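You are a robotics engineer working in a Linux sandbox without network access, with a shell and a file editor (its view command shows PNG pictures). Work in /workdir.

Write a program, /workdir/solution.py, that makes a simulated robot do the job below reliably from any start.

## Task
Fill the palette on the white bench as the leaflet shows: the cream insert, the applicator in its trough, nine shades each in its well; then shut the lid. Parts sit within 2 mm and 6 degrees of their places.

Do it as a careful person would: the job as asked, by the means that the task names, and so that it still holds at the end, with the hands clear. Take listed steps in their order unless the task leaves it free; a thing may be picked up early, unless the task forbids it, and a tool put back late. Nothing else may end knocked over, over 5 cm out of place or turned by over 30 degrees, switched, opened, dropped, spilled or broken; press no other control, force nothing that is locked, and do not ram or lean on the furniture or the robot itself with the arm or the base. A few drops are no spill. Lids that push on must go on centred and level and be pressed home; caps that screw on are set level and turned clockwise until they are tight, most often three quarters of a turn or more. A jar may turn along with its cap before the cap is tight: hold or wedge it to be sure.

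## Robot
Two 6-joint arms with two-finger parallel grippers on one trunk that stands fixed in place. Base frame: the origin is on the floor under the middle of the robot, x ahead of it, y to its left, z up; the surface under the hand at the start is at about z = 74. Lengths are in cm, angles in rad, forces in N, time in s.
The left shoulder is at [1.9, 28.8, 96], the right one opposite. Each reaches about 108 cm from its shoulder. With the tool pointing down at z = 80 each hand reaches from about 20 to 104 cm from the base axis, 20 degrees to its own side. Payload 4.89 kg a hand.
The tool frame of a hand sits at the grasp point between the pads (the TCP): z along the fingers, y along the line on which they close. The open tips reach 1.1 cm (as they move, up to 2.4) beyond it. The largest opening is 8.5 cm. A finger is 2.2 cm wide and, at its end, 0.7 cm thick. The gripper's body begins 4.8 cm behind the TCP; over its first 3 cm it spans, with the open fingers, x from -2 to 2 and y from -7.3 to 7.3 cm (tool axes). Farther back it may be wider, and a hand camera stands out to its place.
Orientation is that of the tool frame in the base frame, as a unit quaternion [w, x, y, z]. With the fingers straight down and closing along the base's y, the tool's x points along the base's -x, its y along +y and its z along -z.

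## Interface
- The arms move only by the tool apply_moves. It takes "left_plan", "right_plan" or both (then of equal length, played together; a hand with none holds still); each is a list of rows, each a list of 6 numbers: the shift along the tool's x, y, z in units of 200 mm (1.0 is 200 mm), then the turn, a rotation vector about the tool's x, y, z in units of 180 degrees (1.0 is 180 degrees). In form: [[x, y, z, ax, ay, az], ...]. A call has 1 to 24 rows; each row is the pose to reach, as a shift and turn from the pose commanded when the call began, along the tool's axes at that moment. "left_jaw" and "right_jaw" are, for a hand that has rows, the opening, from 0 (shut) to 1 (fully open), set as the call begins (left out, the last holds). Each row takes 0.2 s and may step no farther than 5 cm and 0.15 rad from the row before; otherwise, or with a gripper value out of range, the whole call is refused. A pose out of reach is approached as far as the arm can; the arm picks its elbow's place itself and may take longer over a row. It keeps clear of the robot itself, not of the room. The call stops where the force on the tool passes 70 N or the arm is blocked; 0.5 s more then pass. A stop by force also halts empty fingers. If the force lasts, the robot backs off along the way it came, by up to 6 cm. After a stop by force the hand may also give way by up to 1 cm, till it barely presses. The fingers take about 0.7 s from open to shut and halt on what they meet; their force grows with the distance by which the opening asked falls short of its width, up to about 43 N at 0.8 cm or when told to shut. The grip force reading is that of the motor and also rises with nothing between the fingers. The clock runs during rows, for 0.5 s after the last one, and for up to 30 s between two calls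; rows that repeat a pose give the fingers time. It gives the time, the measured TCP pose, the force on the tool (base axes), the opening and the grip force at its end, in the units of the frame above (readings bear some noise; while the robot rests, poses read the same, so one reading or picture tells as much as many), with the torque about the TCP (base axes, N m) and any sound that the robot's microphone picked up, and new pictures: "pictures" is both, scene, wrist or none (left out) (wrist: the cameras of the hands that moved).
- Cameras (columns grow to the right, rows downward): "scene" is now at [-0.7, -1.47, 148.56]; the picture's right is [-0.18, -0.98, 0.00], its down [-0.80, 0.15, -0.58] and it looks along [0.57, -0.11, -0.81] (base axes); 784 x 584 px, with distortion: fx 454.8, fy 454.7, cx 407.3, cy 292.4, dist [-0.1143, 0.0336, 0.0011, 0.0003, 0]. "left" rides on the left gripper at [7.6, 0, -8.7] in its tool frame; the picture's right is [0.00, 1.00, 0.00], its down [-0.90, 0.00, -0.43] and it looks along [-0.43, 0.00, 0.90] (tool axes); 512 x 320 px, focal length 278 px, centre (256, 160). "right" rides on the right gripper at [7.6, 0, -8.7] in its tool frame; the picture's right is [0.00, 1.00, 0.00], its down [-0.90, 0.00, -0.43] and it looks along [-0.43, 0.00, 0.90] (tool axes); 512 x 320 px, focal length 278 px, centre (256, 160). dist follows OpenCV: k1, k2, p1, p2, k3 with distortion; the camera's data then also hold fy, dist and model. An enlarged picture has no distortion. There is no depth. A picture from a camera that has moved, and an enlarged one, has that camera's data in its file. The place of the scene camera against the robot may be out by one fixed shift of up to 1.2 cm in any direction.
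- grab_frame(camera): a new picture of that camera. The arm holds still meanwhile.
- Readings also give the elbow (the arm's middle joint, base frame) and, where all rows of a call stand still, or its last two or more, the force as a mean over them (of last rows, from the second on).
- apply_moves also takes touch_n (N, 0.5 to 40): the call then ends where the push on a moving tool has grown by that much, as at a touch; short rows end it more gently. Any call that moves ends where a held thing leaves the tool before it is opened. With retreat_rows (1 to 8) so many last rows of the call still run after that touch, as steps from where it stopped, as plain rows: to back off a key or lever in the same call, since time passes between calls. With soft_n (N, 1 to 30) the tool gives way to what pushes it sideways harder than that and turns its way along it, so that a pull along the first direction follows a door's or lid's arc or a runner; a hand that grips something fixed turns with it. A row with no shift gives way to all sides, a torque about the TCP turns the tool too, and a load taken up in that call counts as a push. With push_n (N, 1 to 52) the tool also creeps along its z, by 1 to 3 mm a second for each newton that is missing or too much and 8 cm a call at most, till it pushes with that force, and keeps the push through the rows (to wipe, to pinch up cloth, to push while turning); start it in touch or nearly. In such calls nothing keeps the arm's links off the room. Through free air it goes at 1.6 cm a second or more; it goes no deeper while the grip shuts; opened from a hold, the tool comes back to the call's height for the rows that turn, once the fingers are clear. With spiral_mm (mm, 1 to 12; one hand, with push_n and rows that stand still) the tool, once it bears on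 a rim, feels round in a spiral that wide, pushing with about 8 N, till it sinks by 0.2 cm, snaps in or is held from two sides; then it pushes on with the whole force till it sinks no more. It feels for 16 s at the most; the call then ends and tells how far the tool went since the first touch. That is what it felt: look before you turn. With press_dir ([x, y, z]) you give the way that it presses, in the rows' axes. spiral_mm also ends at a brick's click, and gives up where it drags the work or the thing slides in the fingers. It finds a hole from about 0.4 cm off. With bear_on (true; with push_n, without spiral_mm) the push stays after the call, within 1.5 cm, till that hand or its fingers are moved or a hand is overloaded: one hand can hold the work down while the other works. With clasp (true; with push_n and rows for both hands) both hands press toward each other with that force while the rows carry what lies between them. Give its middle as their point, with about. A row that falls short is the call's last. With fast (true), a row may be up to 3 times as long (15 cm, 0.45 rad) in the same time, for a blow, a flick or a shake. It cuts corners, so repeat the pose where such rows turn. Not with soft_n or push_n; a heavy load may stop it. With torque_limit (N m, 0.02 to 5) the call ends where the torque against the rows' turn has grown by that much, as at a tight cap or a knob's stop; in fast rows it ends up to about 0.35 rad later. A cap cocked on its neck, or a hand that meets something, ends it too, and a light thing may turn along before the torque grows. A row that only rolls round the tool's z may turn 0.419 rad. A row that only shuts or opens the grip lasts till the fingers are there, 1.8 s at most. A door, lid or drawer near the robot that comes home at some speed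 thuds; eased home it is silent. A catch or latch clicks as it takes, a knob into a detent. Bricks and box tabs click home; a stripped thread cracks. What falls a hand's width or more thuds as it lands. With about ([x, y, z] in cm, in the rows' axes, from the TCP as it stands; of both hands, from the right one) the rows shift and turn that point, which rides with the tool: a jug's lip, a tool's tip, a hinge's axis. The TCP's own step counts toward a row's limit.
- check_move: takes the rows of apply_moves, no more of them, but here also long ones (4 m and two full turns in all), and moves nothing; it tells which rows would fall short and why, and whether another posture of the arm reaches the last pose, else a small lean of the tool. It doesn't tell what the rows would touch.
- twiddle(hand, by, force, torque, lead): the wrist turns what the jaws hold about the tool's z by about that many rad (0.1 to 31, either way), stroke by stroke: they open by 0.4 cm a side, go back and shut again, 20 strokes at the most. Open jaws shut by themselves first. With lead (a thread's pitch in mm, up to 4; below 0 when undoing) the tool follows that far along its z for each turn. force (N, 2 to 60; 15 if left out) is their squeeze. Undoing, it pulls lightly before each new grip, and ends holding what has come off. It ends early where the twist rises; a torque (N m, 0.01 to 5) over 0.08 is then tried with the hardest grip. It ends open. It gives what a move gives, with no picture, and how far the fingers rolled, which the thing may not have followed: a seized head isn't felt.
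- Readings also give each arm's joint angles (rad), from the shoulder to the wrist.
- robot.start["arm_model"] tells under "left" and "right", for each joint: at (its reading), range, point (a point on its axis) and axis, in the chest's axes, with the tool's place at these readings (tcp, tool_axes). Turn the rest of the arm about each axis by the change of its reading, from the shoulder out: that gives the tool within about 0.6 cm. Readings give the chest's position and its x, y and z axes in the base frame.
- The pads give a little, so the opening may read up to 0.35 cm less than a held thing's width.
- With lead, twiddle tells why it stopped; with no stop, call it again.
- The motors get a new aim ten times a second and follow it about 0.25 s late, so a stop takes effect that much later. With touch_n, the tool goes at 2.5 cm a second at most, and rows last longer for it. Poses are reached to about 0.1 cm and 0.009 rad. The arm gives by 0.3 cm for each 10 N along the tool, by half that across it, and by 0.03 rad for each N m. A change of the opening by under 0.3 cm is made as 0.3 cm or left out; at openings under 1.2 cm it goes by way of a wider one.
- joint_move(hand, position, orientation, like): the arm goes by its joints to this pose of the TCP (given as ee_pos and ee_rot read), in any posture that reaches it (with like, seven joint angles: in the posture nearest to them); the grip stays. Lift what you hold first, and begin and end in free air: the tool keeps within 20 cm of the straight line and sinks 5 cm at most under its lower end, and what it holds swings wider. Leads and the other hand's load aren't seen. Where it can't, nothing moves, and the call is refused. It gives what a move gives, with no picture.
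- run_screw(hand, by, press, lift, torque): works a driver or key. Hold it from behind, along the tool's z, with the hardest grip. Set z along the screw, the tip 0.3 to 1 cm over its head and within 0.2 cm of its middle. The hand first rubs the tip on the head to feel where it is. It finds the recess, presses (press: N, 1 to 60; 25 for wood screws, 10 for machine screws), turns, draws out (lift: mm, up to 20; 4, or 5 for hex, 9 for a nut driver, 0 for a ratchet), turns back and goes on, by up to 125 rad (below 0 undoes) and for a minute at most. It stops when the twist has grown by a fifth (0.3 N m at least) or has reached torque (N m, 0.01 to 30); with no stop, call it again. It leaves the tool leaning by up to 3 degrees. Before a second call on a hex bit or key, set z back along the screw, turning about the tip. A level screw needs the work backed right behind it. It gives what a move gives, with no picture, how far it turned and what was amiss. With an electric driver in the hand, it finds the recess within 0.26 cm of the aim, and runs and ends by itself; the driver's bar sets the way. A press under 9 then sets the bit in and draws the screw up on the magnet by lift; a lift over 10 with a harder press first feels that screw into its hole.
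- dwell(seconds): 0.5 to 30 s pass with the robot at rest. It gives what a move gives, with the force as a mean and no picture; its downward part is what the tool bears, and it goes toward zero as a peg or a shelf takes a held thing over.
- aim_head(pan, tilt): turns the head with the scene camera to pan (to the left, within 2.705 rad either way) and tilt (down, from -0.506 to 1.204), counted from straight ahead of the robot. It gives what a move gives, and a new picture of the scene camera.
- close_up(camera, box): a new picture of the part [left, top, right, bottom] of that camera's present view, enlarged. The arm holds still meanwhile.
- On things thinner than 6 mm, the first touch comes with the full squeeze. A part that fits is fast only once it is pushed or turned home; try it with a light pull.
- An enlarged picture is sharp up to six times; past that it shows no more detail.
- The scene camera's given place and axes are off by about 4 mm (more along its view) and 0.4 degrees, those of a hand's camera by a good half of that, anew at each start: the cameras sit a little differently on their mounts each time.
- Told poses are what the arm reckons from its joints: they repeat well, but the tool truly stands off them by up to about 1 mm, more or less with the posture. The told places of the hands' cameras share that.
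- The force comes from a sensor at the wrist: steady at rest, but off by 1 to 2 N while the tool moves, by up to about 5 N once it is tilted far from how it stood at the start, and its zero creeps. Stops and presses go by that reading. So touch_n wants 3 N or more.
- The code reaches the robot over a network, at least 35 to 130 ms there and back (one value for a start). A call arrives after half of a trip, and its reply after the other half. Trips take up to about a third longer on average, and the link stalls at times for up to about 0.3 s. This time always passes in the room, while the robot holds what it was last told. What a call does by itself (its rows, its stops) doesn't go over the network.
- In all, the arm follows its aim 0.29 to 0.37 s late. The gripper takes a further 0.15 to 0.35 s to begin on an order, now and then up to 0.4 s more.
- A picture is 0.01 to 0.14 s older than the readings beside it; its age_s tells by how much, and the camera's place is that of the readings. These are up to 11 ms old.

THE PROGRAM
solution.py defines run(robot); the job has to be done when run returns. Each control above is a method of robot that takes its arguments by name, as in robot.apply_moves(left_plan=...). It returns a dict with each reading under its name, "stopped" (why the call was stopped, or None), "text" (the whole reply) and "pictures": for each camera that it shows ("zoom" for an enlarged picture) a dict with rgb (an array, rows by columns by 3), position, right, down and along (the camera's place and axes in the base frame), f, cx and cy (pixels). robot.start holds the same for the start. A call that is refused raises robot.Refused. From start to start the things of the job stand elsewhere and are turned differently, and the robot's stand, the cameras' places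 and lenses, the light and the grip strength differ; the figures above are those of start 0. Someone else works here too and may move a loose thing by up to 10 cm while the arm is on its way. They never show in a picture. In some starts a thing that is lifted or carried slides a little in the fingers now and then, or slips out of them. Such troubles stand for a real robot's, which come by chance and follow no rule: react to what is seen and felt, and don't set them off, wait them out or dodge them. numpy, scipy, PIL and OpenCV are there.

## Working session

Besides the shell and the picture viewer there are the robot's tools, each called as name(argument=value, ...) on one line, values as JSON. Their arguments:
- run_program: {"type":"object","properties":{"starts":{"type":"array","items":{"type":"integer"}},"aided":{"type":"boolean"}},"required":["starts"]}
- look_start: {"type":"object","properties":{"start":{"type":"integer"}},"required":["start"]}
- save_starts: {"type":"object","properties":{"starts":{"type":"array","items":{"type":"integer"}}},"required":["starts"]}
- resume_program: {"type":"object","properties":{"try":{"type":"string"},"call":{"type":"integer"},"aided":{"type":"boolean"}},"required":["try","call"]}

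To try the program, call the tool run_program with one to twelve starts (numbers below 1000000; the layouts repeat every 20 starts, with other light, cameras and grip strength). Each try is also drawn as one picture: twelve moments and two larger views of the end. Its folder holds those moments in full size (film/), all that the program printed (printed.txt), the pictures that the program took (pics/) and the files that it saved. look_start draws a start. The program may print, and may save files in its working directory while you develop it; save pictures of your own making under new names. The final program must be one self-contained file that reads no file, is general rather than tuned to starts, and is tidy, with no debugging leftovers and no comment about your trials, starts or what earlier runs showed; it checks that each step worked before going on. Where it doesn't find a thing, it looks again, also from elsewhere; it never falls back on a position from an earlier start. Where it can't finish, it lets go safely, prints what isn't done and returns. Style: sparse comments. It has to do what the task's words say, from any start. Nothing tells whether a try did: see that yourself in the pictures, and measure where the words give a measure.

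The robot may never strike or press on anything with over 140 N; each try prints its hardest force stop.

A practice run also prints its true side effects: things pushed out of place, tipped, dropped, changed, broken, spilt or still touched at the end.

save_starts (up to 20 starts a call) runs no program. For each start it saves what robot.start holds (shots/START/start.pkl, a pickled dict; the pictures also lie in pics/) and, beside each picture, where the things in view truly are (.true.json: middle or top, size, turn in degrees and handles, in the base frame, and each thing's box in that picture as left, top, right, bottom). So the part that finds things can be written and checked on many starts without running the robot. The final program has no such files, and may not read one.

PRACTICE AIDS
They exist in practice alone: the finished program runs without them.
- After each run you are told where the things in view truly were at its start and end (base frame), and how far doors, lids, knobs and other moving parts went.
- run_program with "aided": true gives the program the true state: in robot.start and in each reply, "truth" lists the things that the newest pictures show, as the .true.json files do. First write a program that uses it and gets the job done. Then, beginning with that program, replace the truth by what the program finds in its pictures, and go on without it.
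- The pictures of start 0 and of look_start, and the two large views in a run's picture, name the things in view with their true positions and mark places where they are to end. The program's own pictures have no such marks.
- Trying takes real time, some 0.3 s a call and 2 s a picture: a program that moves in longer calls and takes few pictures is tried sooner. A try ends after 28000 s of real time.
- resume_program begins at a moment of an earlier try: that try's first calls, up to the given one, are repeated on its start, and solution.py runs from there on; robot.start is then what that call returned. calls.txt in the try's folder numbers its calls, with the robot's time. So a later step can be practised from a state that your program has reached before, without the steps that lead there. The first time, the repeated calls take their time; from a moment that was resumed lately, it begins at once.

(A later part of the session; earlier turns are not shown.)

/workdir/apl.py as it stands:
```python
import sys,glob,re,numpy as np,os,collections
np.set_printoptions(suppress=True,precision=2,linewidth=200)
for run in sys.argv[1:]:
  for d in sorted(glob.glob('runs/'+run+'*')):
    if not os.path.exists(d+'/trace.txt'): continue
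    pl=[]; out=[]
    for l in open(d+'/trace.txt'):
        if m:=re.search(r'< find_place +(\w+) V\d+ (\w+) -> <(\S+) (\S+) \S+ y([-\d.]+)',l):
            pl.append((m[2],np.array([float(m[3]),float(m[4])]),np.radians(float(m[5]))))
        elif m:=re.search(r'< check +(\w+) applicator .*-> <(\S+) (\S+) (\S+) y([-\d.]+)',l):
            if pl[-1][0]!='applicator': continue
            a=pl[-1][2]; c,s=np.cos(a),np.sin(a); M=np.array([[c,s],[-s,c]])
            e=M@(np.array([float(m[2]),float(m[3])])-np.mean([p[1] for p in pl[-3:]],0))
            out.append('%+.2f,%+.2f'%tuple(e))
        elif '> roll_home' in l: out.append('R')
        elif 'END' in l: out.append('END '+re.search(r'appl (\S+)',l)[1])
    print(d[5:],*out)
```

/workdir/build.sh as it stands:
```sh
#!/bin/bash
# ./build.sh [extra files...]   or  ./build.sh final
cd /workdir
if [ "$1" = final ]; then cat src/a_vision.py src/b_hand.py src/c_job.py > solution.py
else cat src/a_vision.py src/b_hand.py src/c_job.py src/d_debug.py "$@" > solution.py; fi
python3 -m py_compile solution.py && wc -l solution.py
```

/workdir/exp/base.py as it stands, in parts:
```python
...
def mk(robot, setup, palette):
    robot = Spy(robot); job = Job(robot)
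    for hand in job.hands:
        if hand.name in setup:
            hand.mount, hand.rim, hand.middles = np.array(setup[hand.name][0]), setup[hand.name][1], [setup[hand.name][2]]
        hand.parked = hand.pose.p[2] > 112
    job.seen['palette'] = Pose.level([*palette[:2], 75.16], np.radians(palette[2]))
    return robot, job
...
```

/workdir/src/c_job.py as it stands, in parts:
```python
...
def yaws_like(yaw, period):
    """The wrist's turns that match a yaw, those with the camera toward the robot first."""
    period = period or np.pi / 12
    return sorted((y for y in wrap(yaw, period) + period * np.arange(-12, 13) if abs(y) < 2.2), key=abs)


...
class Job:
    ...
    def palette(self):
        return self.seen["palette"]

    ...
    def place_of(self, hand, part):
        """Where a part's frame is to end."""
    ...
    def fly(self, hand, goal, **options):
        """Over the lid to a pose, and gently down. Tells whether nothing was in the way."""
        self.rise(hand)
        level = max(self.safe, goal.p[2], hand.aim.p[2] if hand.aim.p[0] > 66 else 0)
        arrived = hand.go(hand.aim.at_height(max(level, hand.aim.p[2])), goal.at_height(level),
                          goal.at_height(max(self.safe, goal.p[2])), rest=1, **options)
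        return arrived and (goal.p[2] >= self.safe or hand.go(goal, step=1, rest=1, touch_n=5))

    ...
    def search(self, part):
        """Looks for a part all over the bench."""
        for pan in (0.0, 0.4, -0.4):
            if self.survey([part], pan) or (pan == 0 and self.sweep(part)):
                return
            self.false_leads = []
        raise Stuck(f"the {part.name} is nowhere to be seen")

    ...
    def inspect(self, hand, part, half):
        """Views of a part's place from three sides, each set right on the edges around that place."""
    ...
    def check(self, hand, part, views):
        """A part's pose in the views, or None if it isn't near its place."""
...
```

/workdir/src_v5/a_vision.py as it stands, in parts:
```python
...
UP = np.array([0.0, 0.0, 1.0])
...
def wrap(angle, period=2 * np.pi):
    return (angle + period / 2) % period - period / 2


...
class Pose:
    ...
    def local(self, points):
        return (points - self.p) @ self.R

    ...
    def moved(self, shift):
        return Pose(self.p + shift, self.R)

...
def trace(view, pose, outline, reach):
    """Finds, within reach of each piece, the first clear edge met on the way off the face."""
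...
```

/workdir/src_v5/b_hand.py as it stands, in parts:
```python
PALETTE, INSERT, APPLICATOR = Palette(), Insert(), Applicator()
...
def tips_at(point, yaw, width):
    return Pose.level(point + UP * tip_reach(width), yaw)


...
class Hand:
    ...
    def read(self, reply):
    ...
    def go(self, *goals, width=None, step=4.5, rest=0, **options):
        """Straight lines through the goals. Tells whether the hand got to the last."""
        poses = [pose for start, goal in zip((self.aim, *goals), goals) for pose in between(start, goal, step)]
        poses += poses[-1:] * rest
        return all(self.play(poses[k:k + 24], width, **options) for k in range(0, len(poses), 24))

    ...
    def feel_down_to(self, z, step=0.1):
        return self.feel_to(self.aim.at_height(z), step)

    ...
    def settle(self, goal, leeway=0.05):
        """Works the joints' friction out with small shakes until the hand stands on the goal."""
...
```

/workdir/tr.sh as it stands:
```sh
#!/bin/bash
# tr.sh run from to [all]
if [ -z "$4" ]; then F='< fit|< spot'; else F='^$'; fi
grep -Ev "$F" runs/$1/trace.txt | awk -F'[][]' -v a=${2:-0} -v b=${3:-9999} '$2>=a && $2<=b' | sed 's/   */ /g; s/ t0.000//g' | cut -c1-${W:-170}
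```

run_program(starts=[100,104,106,116,117,118], aided=true)

```text
start 100: the program ran to its end; ended at 1488 s after 827 calls; force stops 0; side effects: none; picture: runs/039_start100/film.png
truly, at the start (base frame, cm): papaya palette middle [48.0, -8.4, 74.6], turned -127.0 degrees; nine well insert middle [59.8, -35.2, 75.4], turned -90.0 degrees; square ivory matte pan middle [42.1, 27.3, 75.5], turned -85.0 degrees; round peach metallic pan middle [50.4, -35.1, 75.5], turned -90.0 degrees; square lemon shimmer pan middle [44.5, -28.3, 75.5], turned -90.0 degrees; square pink metallic pan middle [49.2, 14.2, 75.5], turned -85.0 degrees; round coral red matte pan middle [42.7, 20.5, 75.5], turned -85.0 degrees; square marigold satin pan middle [44.4, -41.9, 75.5], turned -90.0 degrees; square lilac matte pan middle [48.1, 27.8, 75.5], turned -85.0 degrees; round berry glitter pan middle [50.5, -28.3, 75.5], turned -90.0 degrees; round cocoa satin pan middle [43.2, 13.8, 75.5], turned -85.0 degrees; sponge applicator middle [58.3, 21.8, 75.6], turned -175.0 degrees; square fern shimmer pan middle [48.7, 21.0, 75.5], turned -85.0 degrees; left eyeshadow tray middle [52.2, 21.3, 74.8], turned -85.0 degrees; square lagoon matte pan middle [50.4, -41.9, 75.5], turned -90.0 degrees; papaya palette lid middle [58.4, -16.1, 79.7], turned to 140.0 degrees (shut 0.0, open 140.0)
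truly, at the end (base frame, cm): papaya palette middle [48.2, -8.1, 74.6], turned -127.0 degrees; nine well insert middle [49.0, -8.8, 74.9], turned 143.0 degrees; square ivory matte pan middle [53.8, -8.1, 74.9], turned -128.0 degrees; round peach metallic pan middle [51.7, -10.8, 74.9], turned -127.0 degrees; square lemon shimmer pan middle [49.7, -13.4, 74.9], turned -128.0 degrees; square pink metallic pan middle [51.1, -6.0, 74.9], turned -127.0 degrees; round coral red matte pan middle [49.1, -8.8, 74.9], turned -122.0 degrees; square marigold satin pan middle [47.0, -11.5, 74.9], turned -126.0 degrees; square lilac matte pan middle [48.3, -4.0, 74.9], turned -128.0 degrees; round berry glitter pan middle [46.3, -6.7, 74.9], turned -131.0 degrees; round cocoa satin pan middle [44.2, -9.4, 74.9], turned -127.0 degrees; sponge applicator middle [43.5, -4.6, 74.7], turned 144.0 degrees; square lagoon matte pan middle [50.4, -41.9, 75.5], turned -90.0 degrees; right eyeshadow tray middle [54.0, -35.2, 74.6], turned -90.0 degrees; round cobalt metallic pan middle [44.4, -35.1, 75.5], turned -90.0 degrees
truly, parts that move: papaya palette lid turns from 0 (shut) to 140 (open) degrees: 140 at the start, -0 to 140 on the way, -0 at the end

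start 104: the program ran to its end; ended at 2165 s after 1220 calls; force stops 0; side effects: none; picture: runs/039_start104/film.png
truly, at the start (base frame, cm): papaya palette middle [47.7, -8.8, 74.6], turned -90.0 degrees; nine well insert middle [62.4, -33.0, 75.4], turned -81.0 degrees; square ivory matte pan middle [43.3, 24.1, 75.5], turned -79.0 degrees; round peach metallic pan middle [53.1, -34.5, 75.5], turned -81.0 degrees; square lemon shimmer pan middle [46.1, -28.8, 75.5], turned -81.0 degrees; square pink metallic pan middle [51.8, 11.9, 75.5], turned -79.0 degrees; round coral red matte pan middle [44.6, 17.5, 75.5], turned -79.0 degrees; square marigold satin pan middle [48.3, -42.2, 75.5], turned -81.0 degrees; square lilac matte pan middle [49.2, 25.3, 75.5], turned -79.0 degrees; round berry glitter pan middle [52.0, -27.8, 75.5], turned -81.0 degrees; round cocoa satin pan middle [45.9, 10.8, 75.5], turned -79.0 degrees; sponge applicator middle [60.0, 20.5, 75.6], turned -169.0 degrees; papaya palette lid middle [60.6, -8.9, 79.7], turned to 140.0 degrees (shut 0.0, open 140.0); left eyeshadow tray middle [54.0, 19.3, 74.8], turned -79.0 degrees; square fern shimmer pan middle [50.5, 18.6, 75.5], turned -79.0 degrees; square lagoon matte pan middle [54.2, -41.2, 75.5], turned -81.0 degrees
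truly, at the end (base frame, cm): papaya palette middle [57.2, -7.5, 74.6], turned -76.0 degrees; nine well insert middle [58.2, -7.2, 74.9], turned 14.0 degrees; square ivory matte pan middle [60.6, -3.1, 74.9], turned -76.0 degrees; round peach metallic pan middle [61.5, -6.3, 74.9], turned -64.0 degrees; square lemon shimmer pan middle [62.4, -9.7, 74.9], turned -75.0 degrees; square pink metallic pan middle [57.3, -3.9, 74.9], turned -76.0 degrees; round coral red matte pan middle [58.2, -7.2, 74.9], turned -63.0 degrees; square marigold satin pan middle [59.1, -10.4, 74.9], turned -166.0 degrees; square lilac matte pan middle [54.1, -4.7, 74.9], turned -76.0 degrees; round berry glitter pan middle [54.9, -8.1, 74.9], turned -66.0 degrees; round cocoa satin pan middle [55.7, -11.4, 74.9], turned -66.0 degrees; sponge applicator middle [51.7, -9.3, 74.7], turned 14.0 degrees; square lagoon matte pan middle [54.2, -41.2, 75.5], turned -81.0 degrees; round cobalt metallic pan middle [47.2, -35.5, 75.5], turned -81.0 degrees; right eyeshadow tray middle [56.7, -33.9, 74.6], turned -81.0 degrees
truly, parts that move: papaya palette lid turns from 0 (shut) to 140 (open) degrees: 140 at the start, -0 to 140 on the way, -0 at the end
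Not done: the applicator lies 4.3 mm off its place.

start 106: the program ran to its end; ended at 1894 s after 1049 calls; force stops 0; side effects: none; picture: runs/039_start106/film.png
truly, at the start (base frame, cm): papaya palette middle [50.5, -3.1, 74.6], turned -86.0 degrees; nine well insert middle [54.8, -32.5, 75.4], turned -85.0 degrees; square ivory matte pan middle [39.5, 29.2, 75.5], turned -89.0 degrees; round peach metallic pan middle [45.4, -33.3, 75.5], turned -85.0 degrees; square lemon shimmer pan middle [38.8, -27.1, 75.5], turned -85.0 degrees; square pink metallic pan middle [45.7, 15.7, 75.5], turned -89.0 degrees; round coral red matte pan middle [39.6, 22.4, 75.5], turned -89.0 degrees; square marigold satin pan middle [40.0, -40.6, 75.5], turned -85.0 degrees; square lilac matte pan middle [45.5, 29.3, 75.5], turned -89.0 degrees; round berry glitter pan middle [44.8, -26.6, 75.5], turned -85.0 degrees; round cocoa satin pan middle [39.7, 15.6, 75.5], turned -89.0 degrees; sponge applicator middle [55.3, 22.6, 75.6], turned -179.0 degrees; papaya palette lid middle [63.4, -2.2, 79.7], turned to 140.0 degrees (shut 0.0, open 140.0); square fern shimmer pan middle [45.6, 22.5, 75.5], turned -89.0 degrees; left eyeshadow tray middle [49.2, 22.5, 74.8], turned -89.0 degrees; square lagoon matte pan middle [46.0, -40.1, 75.5], turned -85.0 degrees
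truly, at the end (base frame, cm): papaya palette middle [51.5, -0.2, 74.6], turned -94.0 degrees; nine well insert middle [52.6, -0.2, 74.9], turned -3.0 degrees; square ivory matte pan middle [56.2, 3.0, 74.9], turned -94.0 degrees; round peach metallic pan middle [55.9, -0.5, 74.9], turned -93.0 degrees; square lemon shimmer pan middle [55.8, -3.8, 74.9], turned -94.0 degrees; square pink metallic pan middle [52.8, 3.2, 74.9], turned -94.0 degrees; round coral red matte pan middle [52.5, -0.2, 74.9], turned -94.0 degrees; square marigold satin pan middle [52.4, -3.6, 74.9], turned 177.0 degrees; square lilac matte pan middle [49.3, 3.3, 74.9], turned -93.0 degrees; round berry glitter pan middle [49.1, -0.1, 74.9], turned -93.0 degrees; round cocoa satin pan middle [49.0, -3.5, 74.9], turned -93.0 degrees; sponge applicator middle [45.7, -0.2, 74.7], turned 178.0 degrees; square lagoon matte pan middle [46.0, -40.1, 75.5], turned -85.0 degrees; right eyeshadow tray middle [49.0, -33.0, 74.6], turned -85.0 degrees; round cobalt metallic pan middle [39.4, -33.9, 75.5], turned -85.0 degrees
truly, parts that move: papaya palette lid turns from 0 (shut) to 140 (open) degrees: 140 at the start, -0 to 140 on the way, -0 at the end
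Not done: the applicator lies 3.6 mm off its place.

start 116: the program ran to its end; ended at 1605 s after 874 calls; force stops 0; side effects: none; picture: runs/039_start116/film.png
truly, at the start (base frame, cm): papaya palette middle [52.6, 2.5, 74.6], turned -166.0 degrees; nine well insert middle [60.0, -27.8, 75.4], turned -83.0 degrees; square ivory matte pan middle [48.9, 40.9, 75.5], turned -100.0 degrees; round peach metallic pan middle [50.7, -28.9, 75.5], turned -83.0 degrees; square lemon shimmer pan middle [43.9, -22.9, 75.5], turned -83.0 degrees; square pink metallic pan middle [52.6, 26.5, 75.5], turned -100.0 degrees; round coral red matte pan middle [47.8, 34.2, 75.5], turned -100.0 degrees; square marigold satin pan middle [45.5, -36.4, 75.5], turned -83.0 degrees; square lilac matte pan middle [54.9, 39.9, 75.5], turned -100.0 degrees; round berry glitter pan middle [49.9, -22.2, 75.5], turned -83.0 degrees; round cocoa satin pan middle [46.7, 27.5, 75.5], turned -100.0 degrees; sponge applicator middle [63.3, 31.6, 75.6], turned 170.0 degrees; left eyeshadow tray middle [57.3, 32.6, 74.8], turned -100.0 degrees; square fern shimmer pan middle [53.7, 33.2, 75.5], turned -100.0 degrees; square lagoon matte pan middle [51.5, -35.7, 75.5], turned -83.0 degrees; right eyeshadow tray middle [54.2, -28.5, 74.6], turned -83.0 degrees
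truly, at the end (base frame, cm): papaya palette middle [52.3, 2.3, 74.6], turned -162.0 degrees; nine well insert middle [52.6, 1.3, 74.9], turned 17.0 degrees; square ivory matte pan middle [56.8, -0.9, 74.9], turned 17.0 degrees; round peach metallic pan middle [53.7, -1.9, 74.9], turned -68.0 degrees; square lemon shimmer pan middle [50.4, -3.0, 74.9], turned -73.0 degrees; square pink metallic pan middle [55.9, 2.3, 74.9], turned -72.0 degrees; round coral red matte pan middle [52.6, 1.3, 74.9], turned -88.0 degrees; square marigold satin pan middle [49.4, 0.3, 74.9], turned -73.0 degrees; square lilac matte pan middle [54.8, 5.6, 74.9], turned -72.0 degrees; round berry glitter pan middle [51.6, 4.5, 74.9], turned -143.0 degrees; round cocoa satin pan middle [48.2, 3.6, 74.9], turned -82.0 degrees; sponge applicator middle [50.8, 7.8, 74.7], turned 105.0 degrees; square lagoon matte pan middle [51.5, -35.7, 75.5], turned -83.0 degrees; square fern shimmer pan middle [53.8, 33.2, 75.5], turned -100.0 degrees; left eyeshadow tray middle [57.4, 32.6, 74.8], turned -100.0 degrees; round cobalt metallic pan middle [44.7, -29.6, 75.5], turned -83.0 degrees
truly, parts that move: papaya palette lid turns from 0 (shut) to 140 (open) degrees: 140 at the start, -0 to 140 on the way, -0 at the end
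Not done: the applicator lies 2.8 mm off its place.

start 117: the program ran to its end; ended at 1454 s after 792 calls; force stops 0; side effects: none; picture: runs/039_start117/film.png
truly, at the start (base frame, cm): papaya palette middle [63.6, 1.0, 74.6], turned -173.0 degrees; nine well insert middle [73.3, -28.7, 75.4], turned -88.0 degrees; square ivory matte pan middle [56.3, 36.7, 75.5], turned -102.0 degrees; round peach metallic pan middle [63.9, -29.0, 75.5], turned -88.0 degrees; square lemon shimmer pan middle [57.7, -22.3, 75.5], turned -88.0 degrees; square pink metallic pan middle [59.5, 22.2, 75.5], turned -102.0 degrees; round coral red matte pan middle [55.0, 30.0, 75.5], turned -102.0 degrees; square marigold satin pan middle [58.1, -35.9, 75.5], turned -88.0 degrees; square lilac matte pan middle [62.2, 35.5, 75.5], turned -102.0 degrees; round berry glitter pan middle [63.7, -22.2, 75.5], turned -88.0 degrees; round cocoa satin pan middle [53.6, 23.4, 75.5], turned -102.0 degrees; sponge applicator middle [70.3, 26.9, 75.6], turned 168.0 degrees; round cobalt metallic pan middle [57.9, -29.1, 75.5], turned -88.0 degrees; square lagoon matte pan middle [64.1, -35.7, 75.5], turned -88.0 degrees; square fern shimmer pan middle [60.9, 28.8, 75.5], turned -102.0 degrees; right eyeshadow tray middle [67.5, -28.8, 74.6], turned -88.0 degrees
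truly, at the end (base frame, cm): papaya palette middle [63.6, 1.3, 74.6], turned -173.0 degrees; nine well insert middle [63.7, 0.3, 74.9], turned 7.0 degrees; square ivory matte pan middle [67.5, -2.7, 74.9], turned -173.0 degrees; round peach metallic pan middle [64.1, -3.1, 74.9], turned -82.0 degrees; square lemon shimmer pan middle [60.7, -3.6, 74.9], turned -172.0 degrees; square pink metallic pan middle [67.0, 0.7, 74.9], turned -82.0 degrees; round coral red matte pan middle [63.7, 0.3, 74.9], turned -95.0 degrees; square marigold satin pan middle [60.3, -0.1, 74.9], turned -83.0 degrees; square lilac matte pan middle [66.5, 4.1, 74.9], turned -82.0 degrees; round berry glitter pan middle [63.1, 3.7, 74.9], turned -154.0 degrees; round cocoa satin pan middle [59.9, 3.3, 74.9], turned -96.0 degrees; sponge applicator middle [62.7, 7.0, 74.7], turned 96.0 degrees; square lagoon matte pan middle [64.1, -35.7, 75.5], turned -88.0 degrees; round cobalt metallic pan middle [57.9, -29.1, 75.5], turned -88.0 degrees; square fern shimmer pan middle [60.9, 28.8, 75.5], turned -102.0 degrees; left eyeshadow tray middle [64.5, 28.1, 74.8], turned -102.0 degrees
truly, parts that move: papaya palette lid turns from 0 (shut) to 140 (open) degrees: 140 at the start, -0 to 140 on the way, -0 at the end

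start 118: the program ran to its end; ended at 1643 s after 934 calls; force stops 0; side effects: none; picture: runs/039_start118/film.png
truly, at the start (base frame, cm): papaya palette middle [63.8, -13.1, 74.6], turned -46.0 degrees; nine well insert middle [65.7, -42.2, 75.4], turned -83.0 degrees; square ivory matte pan middle [50.3, 20.6, 75.5], turned -77.0 degrees; round peach metallic pan middle [56.4, -43.3, 75.5], turned -83.0 degrees; square lemon shimmer pan middle [49.6, -37.2, 75.5], turned -83.0 degrees; square pink metallic pan middle [59.1, 8.7, 75.5], turned -77.0 degrees; round coral red matte pan middle [51.8, 14.0, 75.5], turned -77.0 degrees; square marigold satin pan middle [51.2, -50.7, 75.5], turned -83.0 degrees; square lilac matte pan middle [56.1, 22.0, 75.5], turned -77.0 degrees; round berry glitter pan middle [55.6, -36.5, 75.5], turned -83.0 degrees; round cocoa satin pan middle [53.3, 7.4, 75.5], turned -77.0 degrees; sponge applicator middle [67.1, 17.5, 75.6], turned -167.0 degrees; square lagoon matte pan middle [57.1, -50.1, 75.5], turned -83.0 degrees; round cobalt metallic pan middle [50.4, -44.0, 75.5], turned -83.0 degrees; right eyeshadow tray middle [59.9, -42.9, 74.6], turned -83.0 degrees; square fern shimmer pan middle [57.6, 15.3, 75.5], turned -77.0 degrees
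truly, at the end (base frame, cm): papaya palette middle [64.1, -13.2, 74.6], turned -47.0 degrees; nine well insert middle [64.9, -12.5, 74.9], turned 43.0 degrees; square ivory matte pan middle [65.1, -7.8, 74.9], turned -47.0 degrees; round peach metallic pan middle [67.4, -10.2, 74.9], turned -47.0 degrees; square lemon shimmer pan middle [69.6, -12.7, 74.9], turned -47.0 degrees; square pink metallic pan middle [62.6, -10.0, 74.9], turned -47.0 degrees; round coral red matte pan middle [64.9, -12.4, 74.9], turned -30.0 degrees; square marigold satin pan middle [67.2, -15.1, 74.9], turned -47.0 degrees; square lilac matte pan middle [60.1, -12.4, 74.9], turned -47.0 degrees; round berry glitter pan middle [62.4, -14.9, 74.9], turned -42.0 degrees; round cocoa satin pan middle [64.6, -17.3, 74.9], turned -30.0 degrees; sponge applicator middle [59.8, -17.2, 74.7], turned -137.0 degrees; round cobalt metallic pan middle [50.4, -44.0, 75.5], turned -83.0 degrees; square lagoon matte pan middle [57.1, -50.1, 75.5], turned -83.0 degrees; right eyeshadow tray middle [59.9, -42.9, 74.6], turned -83.0 degrees
truly, parts that move: papaya palette lid turns from 0 (shut) to 140 (open) degrees: 140 at the start, -0 to 140 on the way, -0 at the end
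```

```bash
cd /workdir && python3 sm.py 039 | sed -E 's/(G!){4,}/G!+/g; s/ OVER:[-+?]*( |$)/ O\1/g'; python3 apl.py 039; cat > shv.py <<'EOF'
import sys,glob,re,numpy as np
for f in sorted(glob.glob(f'runs/{sys.argv[1]}_*/trace.txt')):
    L=open(f).read().splitlines()
    for i,l in enumerate(L):
        m=re.search(r'^\[(\d+)\]\s+> shove_home (\w+) (\w+) <(\S+) (\S+) (\S+) y(\S+) t(\S+)> <(\S+) (\S+) (\S+) y(\S+) t\S+> (\S+)',l)
        if not m: continue
        p=np.array([float(m[k]) for k in (4,5)]); q=np.array([float(m[k]) for k in (9,10)]); a=np.radians(float(m[12]))
        R=np.array([[np.cos(a),-np.sin(a)],[np.sin(a),np.cos(a)]]); off=(p-q)@R
        jaw=feel=res=None; mv=None
        for k in L[i+1:i+400]:
            if 'feel_to' in k and feel is None: feel=k.split()[-1]
            if 'jaw 2.68' in k and jaw is None: jaw=re.search(r'-> (\S+) (\S+) lift (\S+) <\S+ \S+ (\S+)',k).groups()
            if 'is_seated' in k: res=k.split()[-1]; 
            if re.search('> (shove_home|locate|fill|go_over)',k):
                break
            if 'find_place' in k and mv is None:
                n=re.search(r'-> <(\S+) (\S+) \S+ y(\S+)',k)
                if n: mv=(np.array([float(n[1]),float(n[2])])-q)@R, float(n[3])-float(m[12])
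            if res: break
        print(f.split('_start')[1][:3],m[1],m[3][:5].ljust(5),'off %+.2f %+.2f t%s'%(*off,m[8]),'low',m[13],'T' if feel=='True' else '-', jaw and 'w%s g%s F%s z%+.2f'%(*jaw[:3],float(jaw[3])-2.39-float(m[11])-0.13), mv and 'mv %+.2f %+.2f %+.1f'%(*mv[0],mv[1]), res)
EOF
python3 shv.py 039
```

```text
039_start100 l inse:g+ appl:g+ ivor:g+ peac:g-P-P+ OVER:+--R+++ O lemo:g-P+ O pink:g-P+ OVER:+--R++-+-++ O cora:g-P+ O mari:g-P+ O lila:g-P+ O berr:g-P+ O coco:g-P+ O LID:{heard: click@813}+
      END inse 0.08 appl 0.11 ivor 0.04 peac 0.06 lemo 0.09 pink 0.02 cora 0.09 mari 0.05 lila 0.08 berr 0.03 coco 0.08 pal [48.2, -8.1] -127.0
039_start104 l inse:tg+ appl:g+ ivor:g-P-P-P+ O peac:g-P-P+ OVER:+--R+++ O lemo:g-P-P+ OVER:+--R-++-+ O pink:g-P-P-P+ O cora:g+ mari:g-Pff-P-P-P-Pff-g-P+ OVER:+--R-+++-+++ O lila:g+ berr:g-P+ O coco:g+ O LID:{heard: click@1206}+
      END inse 0.05 appl 0.42 ivor 0.10 peac 0.12 lemo 0.06 pink 0.11 cora 0.05 mari 0.16 lila 0.07 berr 0.04 coco 0.05 pal [57.2, -7.5] -76.0
039_start106 l inse:g+ appl:g+ ivor:g+ peac:g-P+ O lemo:g-P-P+ O pink:g-P+ O cora:g+ mari:g-P-P-P-Pf-P-gf+ OVER:+--R-++-+-+++ O lila:g-P+ OVER:+--R-++-+-+++-+ O berr:g+ coco:g-P+ O LID:{heard: click@1035}+
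      END inse 0.08 appl 0.36 ivor 0.09 peac 0.05 lemo 0.09 pink 0.08 cora 0.08 mari 0.08 lila 0.07 berr 0.07 coco 0.07 pal [51.5, -0.2] -94.0
039_start116 l inse:g+ appl:g+ ivor:g-P-P+ O peac:g+ lemo:g-P-P+ OVER:+--R+++-+ O pink:g-P+ O cora:g+ mari:g+ lila:g-P+ O berr:g-P-P-P-P+ O coco:g-P+ O LID:{heard: click@860}+
      END inse 0.02 appl 0.23 ivor 0.08 peac 0.08 lemo 0.03 pink 0.05 cora 0.02 mari 0.04 lila 0.05 berr 0.04 coco 0.17 pal [52.3, 2.3] -162.0
039_start117 l inse:g+ appl:g+ ivor:g-P+ O peac:g+ lemo:g-P+ O pink:g-P+ O cora:g-P+ O mari:g-P+ O lila:g-P+ O berr:g-P+ O coco:g-P+ O LID:{heard: click@777}+
      END inse 0.05 appl 0.20 ivor 0.02 peac 0.05 lemo 0.10 pink 0.11 cora 0.05 mari 0.08 lila 0.20 berr 0.22 coco 0.09 pal [63.6, 1.3] -173.0
039_start118 l inse:g+ appl:g+ ivor:g+ peac:g-P-P+ O lemo:g-P+ O pink:g-P+ O cora:g-P+ O mari:g-P-P-P+ O lila:g-P+ O berr:g-P+ O coco:g-P+ O LID:{heard: click@920}+
      END inse 0.04 appl 0.12 ivor 0.14 peac 0.06 lemo 0.09 pink 0.05 cora 0.09 mari 0.13 lila 0.09 berr 0.10 coco 0.10 pal [64.1, -13.2] -47.0
039_start100 +0.08,+0.04 +0.09,-0.20 R +0.09,-0.03 +0.07,-0.16 R +0.05,+0.01 +0.04,-0.13 END 0.11
039_start104 +0.04,-0.08 -0.03,-0.18 R -0.03,-0.00 -0.29,+0.30 R -0.29,-0.04 -0.29,-0.04 -0.34,+0.08 +0.44,-0.39 R +0.43,-0.03 +0.43,-0.04 +0.43,-0.02 +0.43,-0.02 END 0.42
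039_start106 -0.05,+0.02 -0.21,-0.09 +0.25,+0.16 R +0.27,-0.01 +0.26,-0.02 +0.35,+0.32 R +0.35,-0.03 +0.36,-0.03 +0.36,-0.02 END 0.36
039_start116 +0.09,-0.06 +0.07,-0.14 R +0.09,+0.02 -0.29,-0.01 -0.28,-0.01 END 0.23
039_start117 +0.10,-0.07 +0.16,-0.01 +0.16,-0.01 END 0.20
039_start118 -0.05,+0.09 +0.00,-0.11 +0.01,-0.10 +0.01,-0.11 +0.01,-0.10 END 0.12
```

```bash
cd /workdir && python3 shv.py 039 | cut -c1-120
```

```text
(no output)
```

```bash
cd /workdir && grep -m2 "shove_home" runs/039_start100/trace.txt; sed -i 's/> shove_home (\\w+)/> shove_home\\s+(\\w+)/' shv.py; python3 shv.py 039 | cut -c1-120
```

```text
[169]  > shove_home  right peach <51.65 -11.13 75.24 y-126.1 t0.127> <51.48 -10.93 75.05 y-126.0 t0.000> 0.00
[180]  < shove_home -> None
100 169 peach off +0.06 +0.26 t0.127 low 0.00 - w2.69 g0.70 F2.80 z+0.07 mv -0.02 +0.01 +0.0 False
100 188 peach off +0.07 +0.25 t0.126 low 0.01 - w2.69 g0.10 F0.10 z-0.07 mv -0.02 +0.03 -0.1 True
100 270 lemon off -0.15 +0.27 t0.015 low 0.00 - w2.71 g0.10 F-0.10 z-0.00 mv -0.06 +0.00 -0.1 True
100 339 pink  off +0.26 -0.06 t0.121 low 0.00 - w2.69 g0.10 F0.60 z-0.06 mv -0.19 +0.09 -0.6 True
100 438 coral off -0.25 +0.16 t0.167 low 0.00 - w2.71 g0.10 F-0.10 z-0.11 mv +0.04 +0.07 -0.6 True
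100 511 marig off -0.04 +0.22 t0.125 low 0.00 - w2.69 g0.10 F0.00 z-0.13 mv +0.01 -0.00 +0.0 True
100 581 lilac off +0.20 -0.01 t0.132 low 0.00 - w2.71 g0.00 F0.10 z-0.05 mv -0.07 +0.05 +0.0 True
100 658 berry off +0.08 +0.16 t0.118 low 0.00 - w2.71 g0.10 F-0.60 z-0.06 mv -0.02 +0.01 +0.0 True
100 753 cocoa off +0.03 -0.20 t0.122 low 0.00 - w2.69 g0.00 F-0.10 z-0.06 mv +0.02 +0.02 +0.2 True
104 193 ivory off -0.07 +0.16 t0.118 low 0.00 - w2.73 g0.00 F1.20 z-0.04 mv +0.04 -0.02 +0.0 False
104 216 ivory off -0.07 +0.17 t0.114 low 0.01 - w2.73 g0.00 F0.70 z-0.03 mv +0.04 -0.01 +0.0 False
104 242 ivory off -0.08 +0.17 t0.121 low 0.03 - w2.73 g0.10 F0.80 z-0.08 mv +0.05 -0.09 +0.3 True
104 306 peach off +0.18 +0.19 t0.110 low 0.00 - w2.67 g0.00 F0.60 z-0.08 mv -0.00 -0.06 +0.0 False
104 328 peach off +0.30 -0.01 t0.124 low 0.01 - w2.67 g0.20 F0.50 z-0.11 mv +0.00 +0.11 -0.3 True
104 417 lemon off +0.01 -0.17 t0.128 low 0.00 - w2.73 g0.00 F0.30 z-0.08 mv +0.03 -0.03 -0.1 False
104 445 lemon off -0.05 +0.22 t0.135 low 0.01 - w2.73 g0.10 F0.50 z-0.08 mv -0.05 -0.06 -0.2 True
104 547 pink  off -0.16 +0.06 t0.139 low 0.00 - w2.73 g0.10 F0.60 z-0.15 mv +0.01 +0.01 +0.0 False
104 574 pink  off -0.16 +0.06 t0.140 low 0.01 - w2.73 g0.20 F1.00 z-0.13 mv +0.04 +0.02 +0.0 False
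104 600 pink  off -0.16 +0.06 t0.138 low 0.03 - w2.73 g0.30 F1.10 z-0.14 mv -0.01 +0.26 +0.9 True
104 715 marig off +0.19 +0.26 t0.021 low 0.00 - w2.67 g0.00 F0.60 z-0.13 mv -0.23 +0.01 +13.4 False
104 749 marig off +0.40 -0.12 t0.146 low 0.01 - w2.67 g0.10 F3.30 z-0.01 mv -0.66 +0.04 -0.1 False
104 777 marig off +0.42 -0.11 t0.145 low 0.03 - w2.67 g0.30 F3.20 z-0.02 mv -0.67 +0.07 +0.0 False
104 801 marig off +0.42 -0.09 t0.144 low 0.04 - w2.67 g0.10 F4.80 z-0.01 mv -0.51 +0.20 -4.0 False
104 826 marig off +0.41 -0.05 t0.135 low 0.06 - w2.67 g0.40 F3.40 z-0.01 mv -0.79 +0.03 -0.1 False
104 921 marig off -0.19 +0.04 t0.141 low 0.00 - w2.67 g0.10 F0.90 z-0.05 mv -0.04 -0.04 -0.1 True
104 1079 berry off +0.11 +0.24 t0.120 low 0.00 - w2.67 g0.00 F1.20 z-0.06 mv -0.01 -0.04 +0.0 True
106 222 peach off +0.14 +0.16 t0.151 low 0.00 - w2.66 g0.10 F0.40 z-0.06 mv -0.01 +0.02 +0.0 True
106 292 lemon off +0.02 +0.22 t0.123 low 0.00 - w2.74 g0.80 F2.40 z+0.12 mv +0.00 +0.01 +0.0 False
106 318 lemon off +0.02 +0.18 t0.120 low 0.01 - w2.66 g0.00 F-0.40 z-0.07 mv -0.02 -0.02 +0.3 True
106 411 pink  off -0.11 +0.06 t0.191 low 0.00 - w2.63 g0.10 F-0.50 z-0.04 mv -0.12 +0.05 -0.4 True
106 529 marig off +0.30 +0.29 t0.009 low 0.00 - w2.66 g0.10 F0.00 z-0.11 mv -0.02 -0.08 -0.6 False
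106 557 marig off +0.50 +0.00 t0.129 low 0.01 - w2.74 g0.40 F2.60 z+0.02 mv -0.54 +0.20 -4.0 False
106 584 marig off +0.50 +0.01 t0.128 low 0.03 - w2.74 g0.90 F1.70 z-0.00 mv -0.53 +0.02 -0.1 False
106 612 marig off +0.50 -0.00 t0.127 low 0.04 - w2.74 g0.10 F3.30 z-0.00 mv -0.71 +0.02 +0.0 False
106 640 marig off -0.15 +0.04 t0.141 low 0.06 - w2.74 g0.20 F0.40 z-0.11 mv +0.02 +0.11 +3.4 False
106 825 lilac off +0.42 +0.01 t0.145 low 0.00 - w2.74 g0.10 F-0.70 z-0.05 mv -0.12 +0.03 -0.5 True
106 979 cocoa off -0.13 -0.10 t0.143 low 0.00 - w2.66 g0.10 F-0.60 z-0.07 mv +0.06 +0.01 +0.1 True
116 152 ivory off +0.02 -0.16 t0.094 low 0.00 - w2.72 g0.10 F-0.40 z-0.10 mv -0.05 +0.01 +0.0 False
116 180 ivory off +0.02 -0.16 t0.094 low 0.01 - w2.72 g0.10 F-0.20 z-0.09 mv -0.03 +0.24 -0.5 True
116 274 lemon off +0.01 +0.25 t0.114 low 0.00 - w2.72 g0.80 F3.30 z+0.08 mv -0.05 -0.06 -0.3 False
116 297 lemon off +0.00 +0.24 t0.114 low 0.01 - w2.69 g0.00 F0.50 z-0.09 mv -0.11 -0.03 -0.5 True
116 406 pink  off -0.08 +0.19 t0.118 low 0.00 - w2.69 g0.00 F-0.60 z-0.11 mv -0.03 -0.09 +0.2 True
116 561 lilac off -0.35 -0.06 t0.132 low 0.00 - w2.75 g0.30 F2.20 z+0.07 mv +0.25 -0.02 +0.6 True
116 645 berry off -0.14 -0.03 t0.271 low 0.00 - w2.69 g0.00 F0.10 z-0.09 mv +0.00 +0.02 +0.0 False
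116 673 berry off -0.16 -0.03 t0.125 low 0.01 - w2.69 g0.10 F0.00 z-0.10 mv +0.05 -0.01 +0.1 False
116 702 berry off -0.18 -0.04 t0.125 low 0.03 - w2.69 g0.10 F-0.10 z-0.14 mv +0.02 -0.04 +0.1 False
116 722 berry off -0.17 -0.04 t0.123 low 0.04 - w2.69 g0.20 F1.70 z-0.12 mv +0.54 -0.04 +3.7 True
116 808 cocoa off -0.03 +0.23 t0.115 low 0.00 - w2.65 g0.00 F-0.30 z-0.04 mv -0.06 +0.02 -0.1 True
117 152 ivory off -0.32 -0.06 t0.119 low 0.00 - w2.67 g0.20 F0.60 z-0.08 mv -0.03 -0.02 +0.2 True
117 253 lemon off -0.23 +0.03 t0.124 low 0.00 - w2.73 g0.00 F-0.80 z-0.07 mv +0.01 -0.01 +0.0 True
117 336 pink  off +0.03 +0.42 t0.132 low 0.00 - w2.67 g0.00 F-0.20 z-0.05 mv +0.02 -0.06 +0.2 True
117 419 coral off -0.26 +0.00 t0.134 low 0.00 - w2.67 g0.10 F0.00 z-0.12 mv +0.01 +0.02 +0.0 True
117 489 marig off -0.13 +0.20 t0.169 low 0.00 - w2.64 g0.00 F-0.20 z-0.12 mv -0.01 -0.02 +0.1 True
117 571 lilac off +0.00 +0.19 t0.128 low 0.00 - w2.67 g0.10 F0.80 z-0.06 mv +0.04 -0.09 +0.1 True
117 649 berry off -0.20 -0.08 t0.123 low 0.00 - w2.67 g0.00 F-0.20 z-0.08 mv +0.06 -0.04 +0.3 True
117 729 cocoa off -0.06 -0.21 t0.123 low 0.00 - w2.64 g0.00 F0.50 z-0.05 mv -0.00 -0.03 +0.0 True
118 208 peach off -0.26 -0.19 t0.175 low 0.00 - w2.73 g0.20 F-0.20 z-0.06 mv +0.08 +0.03 -0.1 False
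118 231 peach off +0.02 -0.17 t0.120 low 0.01 - w2.73 g0.10 F-0.10 z-0.01 mv +0.01 +0.04 +0.0 True
118 296 lemon off +0.12 -0.07 t0.464 low 0.00 - w2.67 g0.00 F-0.40 z-0.08 mv +0.13 -0.19 -1.5 True
118 382 pink  off +0.20 -0.02 t0.121 low 0.00 - w2.67 g0.00 F0.10 z-0.07 mv -0.12 -0.01 -0.1 True
118 458 coral off -0.00 +0.21 t0.136 low 0.00 - w2.73 g0.10 F0.50 z-0.11 mv +0.12 +0.08 +0.2 True
118 533 marig off +0.24 +0.21 t0.012 low 0.00 - w2.67 g0.00 F0.40 z-0.02 mv -0.00 +0.06 -0.2 False
118 556 marig off +0.09 -0.14 t0.138 low 0.01 - w2.67 g0.10 F0.20 z-0.10 mv -0.00 +0.01 -0.1 False
118 582 marig off +0.06 +0.22 t0.128 low 0.03 - w2.67 g0.10 F0.50 z-0.09 mv +0.09 +0.14 +0.5 True
118 670 lilac off +0.03 +0.31 t0.137 low 0.00 - w2.67 g0.00 F-0.70 z-0.04 mv -0.03 -0.02 +0.1 True
118 755 berry off +0.07 +0.22 t0.126 low 0.00 - w2.67 g0.00 F0.60 z-0.04 mv +0.01 +0.01 +0.0 True
118 855 cocoa off +0.27 -0.08 t0.122 low 0.00 - w2.67 g0.00 F-0.20 z-0.05 mv -0.04 -0.01 -0.3 True
```

```bash
cd /workdir && ls exp; cat exp/base.py; cat exp/e6.py; cat exp/e5.py | head -40
```

```text
base.py
drop.py
e1.py
e2.py
e3.py
e4.py
e5.py
e6.py
e7.py
e8.py
off.py

# ======== experiment scaffolding
def mk(robot, setup, palette):
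    robot = Spy(robot); job = Job(robot)
    for hand in job.hands:
        if hand.name in setup:
            hand.mount, hand.rim, hand.middles = np.array(setup[hand.name][0]), setup[hand.name][1], [setup[hand.name][2]]
        hand.parked = hand.pose.p[2] > 112
    job.seen['palette'] = Pose.level([*palette[:2], 75.16], np.radians(palette[2]))
    return robot, job
def tell(robot, hand, *names):
    r = robot.grab_frame(camera=hand.name)
    return ' | '.join('%s %s t%s y%s' % (n, o['centre'], o.get('tilt'), o.get('yaw')) for n in names for k, o in TRUE.items() if n in k and 'lid' not in k)
S14 = dict(left=([0.062, -0.304, -0.004, -0.001, -0.003, 0.002], 75.16, 0.0), right=([-0.057, 0.112, -0.2, -0.007, 0.003, 0.001], 75.19, 0.12))
BY = {p.name: p for p in PANS + [INSERT, APPLICATOR, PALETTE]}
def P(x, y, z, yaw): return Pose.level([x, y, z], np.radians(yaw))
_rd = Hand.read
def _read(self, reply):
    _rd(self, reply); self.force = reply[self.name + '_contact_force']
Hand.read = _read
def run(robot):
    try: experiment(robot)
    except Exception: print(traceback.format_exc()[-900:])
    pickle.dump(LOG, open('views.pkl', 'wb'))
SET = dict(left=([-0.032, -0.346, 0.25, -0.003, 0.003, 0.001], 75.16, -0.04))
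def experiment(robot):
    robot, job = mk(robot, SET, (67.85, -15.35, 142.5))
    hand = job.hands[0]; part = APPLICATOR
    def meas():
        views = job.inspect(hand, part, 7); pose = job.check(hand, part, views); place = job.place_of(hand, part)
        print('err', place.local(pose.p).round(2), 'yaw %.1f' % np.degrees(wrap(pose.yaw - place.yaw, np.pi)), 'pal', job.palette.p.round(2), '%.1f' % np.degrees(job.palette.yaw))
        return pose, place
    for press, dx, dy in [(0.0, 0, 0.4), (0.1, 0, -0.4), (0.1, 0.25, 0), (0.2, -0.25, 0), (0.05, 0.25, 0), (0.1, 0, 0.4)]:
        pose, place = meas()
        yaw, opening = yaws_like(place.yaw, np.pi)[0], 3.4
        x, y, _ = place.local(pose.p)
        finger = np.clip(y - dy / 4, -0.3, 0.3)
        above = tips_at(place([x, finger - opening / 2 - 0.35, 1.2]), yaw, opening)
        job.fly(hand, above, width=opening); t = hand.feel_down_to(above.p[2] - 1.1, 0.06)
        p0 = hand.pose.p; f0 = hand.force
        hand.go(hand.aim.moved(-press * UP), rest=1); f1 = hand.force; p1 = hand.pose.p
        hand.go(hand.aim.moved(place.R @ [dx, dy, 0]), step=0.1, rest=1)
        print((press, dx, dy), t, 'tips-rim %.2f' % (hand.tips - hand.rim), f0, f1, hand.force, 'moved', ((hand.pose.p - p1) @ place.R).round(2))
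    meas()
def experiment(robot):
    robot, job = mk(robot, S14, (38.51, -11.56, -160.5))
    hand = job.hands[0]; part = BY['ivory']
    sj = hand.set_jaw
    def jaw(w):
        print('before', hand.pose.p, 'tips %.2f' % hand.tips, tell(robot, hand, 'ivory', 'papaya')); hand.look(hand.pose([0,0,-2.4]), 2.2)
        sj(w)
        print('jaw', hand.width, hand.grip, 'tips %.2f' % hand.tips, hand.force, tell(robot, hand, 'ivory', 'papaya'))
    hand.set_jaw = jaw
    for k in range(3):
        views = job.inspect(hand, part, 3.3); pose = job.check(hand, part, views); place = job.place_of(hand, part)
        print('check', _f(pose), _f(place), tell(robot, hand, 'applicator'))
        if job.is_seated(hand, part, pose): break
        job.shove_home(hand, part, pose, place)
```

```bash
cd /workdir && grep -E "calibrate|touch_front|BEFORE|swing_lid" runs/039_start116/trace.txt | cut -c1-40,100-330; grep -E "calibrate" runs/039_start116/trace.txt | sed 's/.*-> //'; grep "TRUE held" runs/039_start116/trace.txt | tail -4;  W=150 ./tr.sh 039_start116 826 842 | tail -12; sed -n 828,842p runs/039_start116/calls.txt | cut -c1-100
```

```text
[18]   < touch_front  right 0.00 -> 75.1
[28]   < calibrate ((V9 <52.15 2.89 75.1(V11 <52.43 2.89 75.17 y-164.0 t0.000>) (V12 <52.43 2.89 75.17 y-168.0 t0.000>))  <52.43 2.60 75.17 y-165.6 t0.000> -> ([-0.145  0.212  0.043  0.002 -0.     0.003] <52.62 2.50 75.17 y-165.8 t0.000> 1.00)
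[78]   < touch_front  left 0.00 -> 75.18
[88]   < calibrate ((V23 <52.16 2.93 75. (V25 <52.44 2.64 75.18 y-164.0 t0.000>) (V26 <52.73 2.64 75.18 y-164.0 t0.000>))  <52.44 2.64 75.18 y-165.8 t0.000> -> ([-0.314  0.213  0.012  0.004  0.006  0.003] <52.56 2.53 75.18 y-165.9 t0.000> 1.00)
[854] BEFORE LID inse 0.02 appl 0.31 ivola 0.09 berr 0.04 coco 0.18 pal [52.3, 2.2] -162.0
[856] > swing_lid  right
[861] < swing_lid -> None
[865]  < touch_front  right 2.00 -> None
([-0.145  0.212  0.043  0.002 -0.     0.003] <52.62 2.50 75.17 y-165.8 t0.000> 1.00)
([-0.314  0.213  0.012  0.004  0.006  0.003] <52.56 2.53 75.18 y-165.9 t0.000> 1.00)
[776]   TRUE held cocoa [-0.01  -0.027 -1.755] tilt 0 est <0.04 -0.08 -1.80 y-0.0 t0.005>
[779]   TRUE held cocoa [-0.027  0.03  -1.775] tilt 0 est <0.04 -0.08 -1.78 y-0.0 t0.005>
[791]   TRUE held cocoa [-0.069 -0.059 -1.775] tilt 0 est <0.03 -0.08 -1.85 y-0.0 t0.003>
[797]   TRUE held cocoa [-0.039  0.001 -1.775] tilt 0 est <0.03 -0.08 -1.84 y-0.0 t0.002>
[842] < find_place right V206 applicator -> <50.58 7.70 74.67 y-162.5>
[842] < check right applicator (V204 V205 V206) -> <50.84 7.77 74.69 y-164.6>
[842] < is_seated right applicator <50.84 7.77 74.69 y-164.6> -> False
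[842] < measure ivory (V201 V202 V203) (<56.89 -1.03 75.04 y-162.5>) (0.20 0.20 0.30 0.10 0.10 0.05) 0.20 0.01 -> (<56.90 -1.02 75.05 y-162.9 t0.022> 
[842] < check right ivory (V201 V202 V203) -> <56.90 -1.02 75.05 y-162.9 t0.022>
[842] < is_seated right ivory <56.90 -1.02 75.05 y-162.9 t0.022> -> True
[842] < measure peach (V201 V202 V203) (<53.64 -2.05 75.04 y-162.5>) (0.20 0.20 0.30 0.10 0.10 0.05) 0.20 0.01 -> (<53.72 -2.02 75.12 y-162.5 t0.021> 
[842] < check right peach (V201 V202 V203) -> <53.72 -2.02 75.12 y-162.5 t0.021>
[842] < is_seated right peach <53.72 -2.02 75.12 y-162.5 t0.021> -> True
[842] < measure lemon (V201 V202 V203) (<50.40 -3.07 75.04 y-162.5>) (0.20 0.20 0.30 0.10 0.10 0.05) 0.20 0.01 -> (<50.46 -3.02 75.19 y-162.6 t0.036> 
[842] < check right lemon (V201 V202 V203) -> <50.46 -3.02 75.19 y-162.6 t0.036>
[842] < is_seated right lemon <50.46 -3.02 75.19 y-162.6 t0.036> -> False
828 1502.5 s apply_moves
829 1502.5 s close_up
830 1506.3 s apply_moves
831 1510.2 s apply_moves
832 1510.3 s close_up
833 1514.3 s apply_moves
834 1514.3 s close_up
835 1518.3 s apply_moves
836 1518.3 s close_up
837 1520.6 s apply_moves
838 1520.7 s close_up
839 1524.7 s apply_moves
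840 1524.7 s close_up
841 1528.7 s apply_moves
842 1528.7 s close_up
```

```bash
cd /workdir && cat > exp/e9.py <<'EOF'
SET = dict(right=([-0.145, 0.212, 0.043, 0.002, 0, 0.003], 75.17, 0.0), left=([-0.314, 0.213, 0.012, 0.004, 0.006, 0.003], 75.18, -0.08))
def experiment(robot):
    robot, job = mk(robot, SET, (52.3, 2.2, -162.5))
    hand = job.hands[1]; part = APPLICATOR
    def meas():
        views = job.inspect(hand, part, 7); pose = job.check(hand, part, views); place = job.place_of(hand, part)
        print('err', place.local(pose.p).round(2), 'yaw %.1f' % np.degrees(wrap(pose.yaw - place.yaw, np.pi)), 'pal', job.palette.p.round(2), '%.1f' % np.degrees(job.palette.yaw))
        return pose, place
    for press, dx in [(-0.06, 0.6), (0.0, 0.6), (0.1, 0.6), (0.3, -0.6), (0.3, 0.6)]:
        pose, place = meas()
        yaw, opening = yaws_like(place.yaw, np.pi)[0], 3.4
        x, y, _ = place.local(pose.p)
        above = tips_at(place([x - dx / 2, y - opening / 2 - 0.36, 1.2]), yaw, opening)
        job.fly(hand, above, width=opening); hand.settle(above); f00 = hand.force; t = hand.feel_down_to(above.p[2] - 1.1, 0.06)
        p0 = hand.pose.p; f0 = hand.force
        hand.go(hand.aim.moved(-press * UP), rest=2); f1 = hand.force; p1 = hand.pose.p
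        hand.go(hand.aim.moved(place.R @ [dx, 0, 0]), step=0.06, rest=2)
        print((press, dx), t, 'tips-rim %.2f' % (hand.tips - hand.rim), *[(np.subtract(f, f00) @ place.R).round(1) for f in (f0, f1, hand.force)], 'moved', ((hand.pose.p - p1) @ place.R).round(2))
    meas()
EOF
./build.sh exp/base.py exp/e9.py
```

```text
1604 solution.py
```

resume_program(try="039_start116", call=842, aided=true)

```text
start 116: the program ran to its end; ended at 1742 s after 93 calls; force stops 0; side effects: none; picture: runs/040_start116/film.png
truly, at the start (base frame, cm): papaya palette middle [52.6, 2.5, 74.6], turned -166.0 degrees; nine well insert middle [60.0, -27.8, 75.4], turned -83.0 degrees; square ivory matte pan middle [48.9, 40.9, 75.5], turned -100.0 degrees; round peach metallic pan middle [50.7, -28.9, 75.5], turned -83.0 degrees; square lemon shimmer pan middle [43.9, -22.9, 75.5], turned -83.0 degrees; square pink metallic pan middle [52.6, 26.5, 75.5], turned -100.0 degrees; round coral red matte pan middle [47.8, 34.2, 75.5], turned -100.0 degrees; square marigold satin pan middle [45.5, -36.4, 75.5], turned -83.0 degrees; square lilac matte pan middle [54.9, 39.9, 75.5], turned -100.0 degrees; round berry glitter pan middle [49.9, -22.2, 75.5], turned -83.0 degrees; round cocoa satin pan middle [46.7, 27.5, 75.5], turned -100.0 degrees; sponge applicator middle [63.3, 31.6, 75.6], turned 170.0 degrees; left eyeshadow tray middle [57.3, 32.6, 74.8], turned -100.0 degrees; square fern shimmer pan middle [53.7, 33.2, 75.5], turned -100.0 degrees; square lagoon matte pan middle [51.5, -35.7, 75.5], turned -83.0 degrees; right eyeshadow tray middle [54.2, -28.5, 74.6], turned -83.0 degrees
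truly, at the end (base frame, cm): papaya palette middle [52.1, 2.2, 74.6], turned -161.0 degrees; nine well insert middle [52.5, 1.2, 74.9], turned 19.0 degrees; square ivory matte pan middle [56.8, -0.9, 74.9], turned 18.0 degrees; round peach metallic pan middle [53.6, -2.0, 74.9], turned -67.0 degrees; square lemon shimmer pan middle [50.4, -3.1, 74.9], turned -72.0 degrees; square pink metallic pan middle [55.7, 2.3, 74.9], turned -71.0 degrees; round coral red matte pan middle [52.5, 1.2, 74.9], turned -87.0 degrees; square marigold satin pan middle [49.3, 0.1, 74.9], turned -72.0 degrees; square lilac matte pan middle [54.7, 5.5, 74.9], turned -71.0 degrees; round berry glitter pan middle [51.4, 4.4, 74.9], turned -142.0 degrees; round cocoa satin pan middle [48.1, 3.4, 74.9], turned -81.0 degrees; sponge applicator middle [50.5, 7.7, 74.7], turned 107.0 degrees; papaya palette lid middle [56.3, -10.1, 79.7], turned to 140.0 degrees (shut 0.0, open 140.0); square fern shimmer pan middle [53.8, 33.2, 75.5], turned -100.0 degrees; left eyeshadow tray middle [57.4, 32.6, 74.8], turned -100.0 degrees; leaflet middle [87.9, -5.8, 87.3], turned -82.0 degrees
truly, parts that move: papaya palette lid turns from 0 (shut) to 140 (open) degrees: 140 at the start, 140 to 140 on the way, 140 at the end
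err [-0.28 -0.01  0.03] yaw -2.2 pal [52.3   2.19 75.16] -162.5
(-0.06, 0.6) True tips-rim -0.08 [ 0.2 -0.5  1.6] [-0.1 -0.8 -0.1] [-0.3 -0.2 -0.5] moved [ 0.56 -0.01  0.04]
err [-0.28 -0.01  0.03] yaw -2.2 pal [52.3   2.19 75.17] -162.5
(0.0, 0.6) True tips-rim -0.09 [-0.2 -0.   1. ] [-0.1  0.3  1.1] [-0.2  0.3  0.4] moved [0.54 0.02 0.02]
err [-0.28 -0.01  0.03] yaw -2.2 pal [52.29  2.19 75.17] -162.5
(0.1, 0.6) True tips-rim -0.13 [-0.1  0.   1.2] [ 0.5 -0.1  3.1] [-1.9  0.6  2.9] moved [0.55 0.01 0.02]
err [-0.28 -0.01  0.03] yaw -2.2 pal [52.12  2.16 75.17] -161.8
(0.3, -0.6) True tips-rim -0.15 [0. 0. 1.] [1.8 0.  6.6] [4.8 0.2 8.7] moved [-0.48  0.06 -0.02]
err [-0.28 -0.01  0.02] yaw -2.1 pal [52.54  2.28 75.16] -162.3
(0.3, 0.6) True tips-rim -0.15 [-0.  -0.1  0.7] [ 1.7 -0.1  6.5] [-2.8 -0.4  5.9] moved [ 0.45  0.03 -0.01]
err [-0.28 -0.01  0.03] yaw -2.1 pal [52.17  2.16 75.17] -161.5
```

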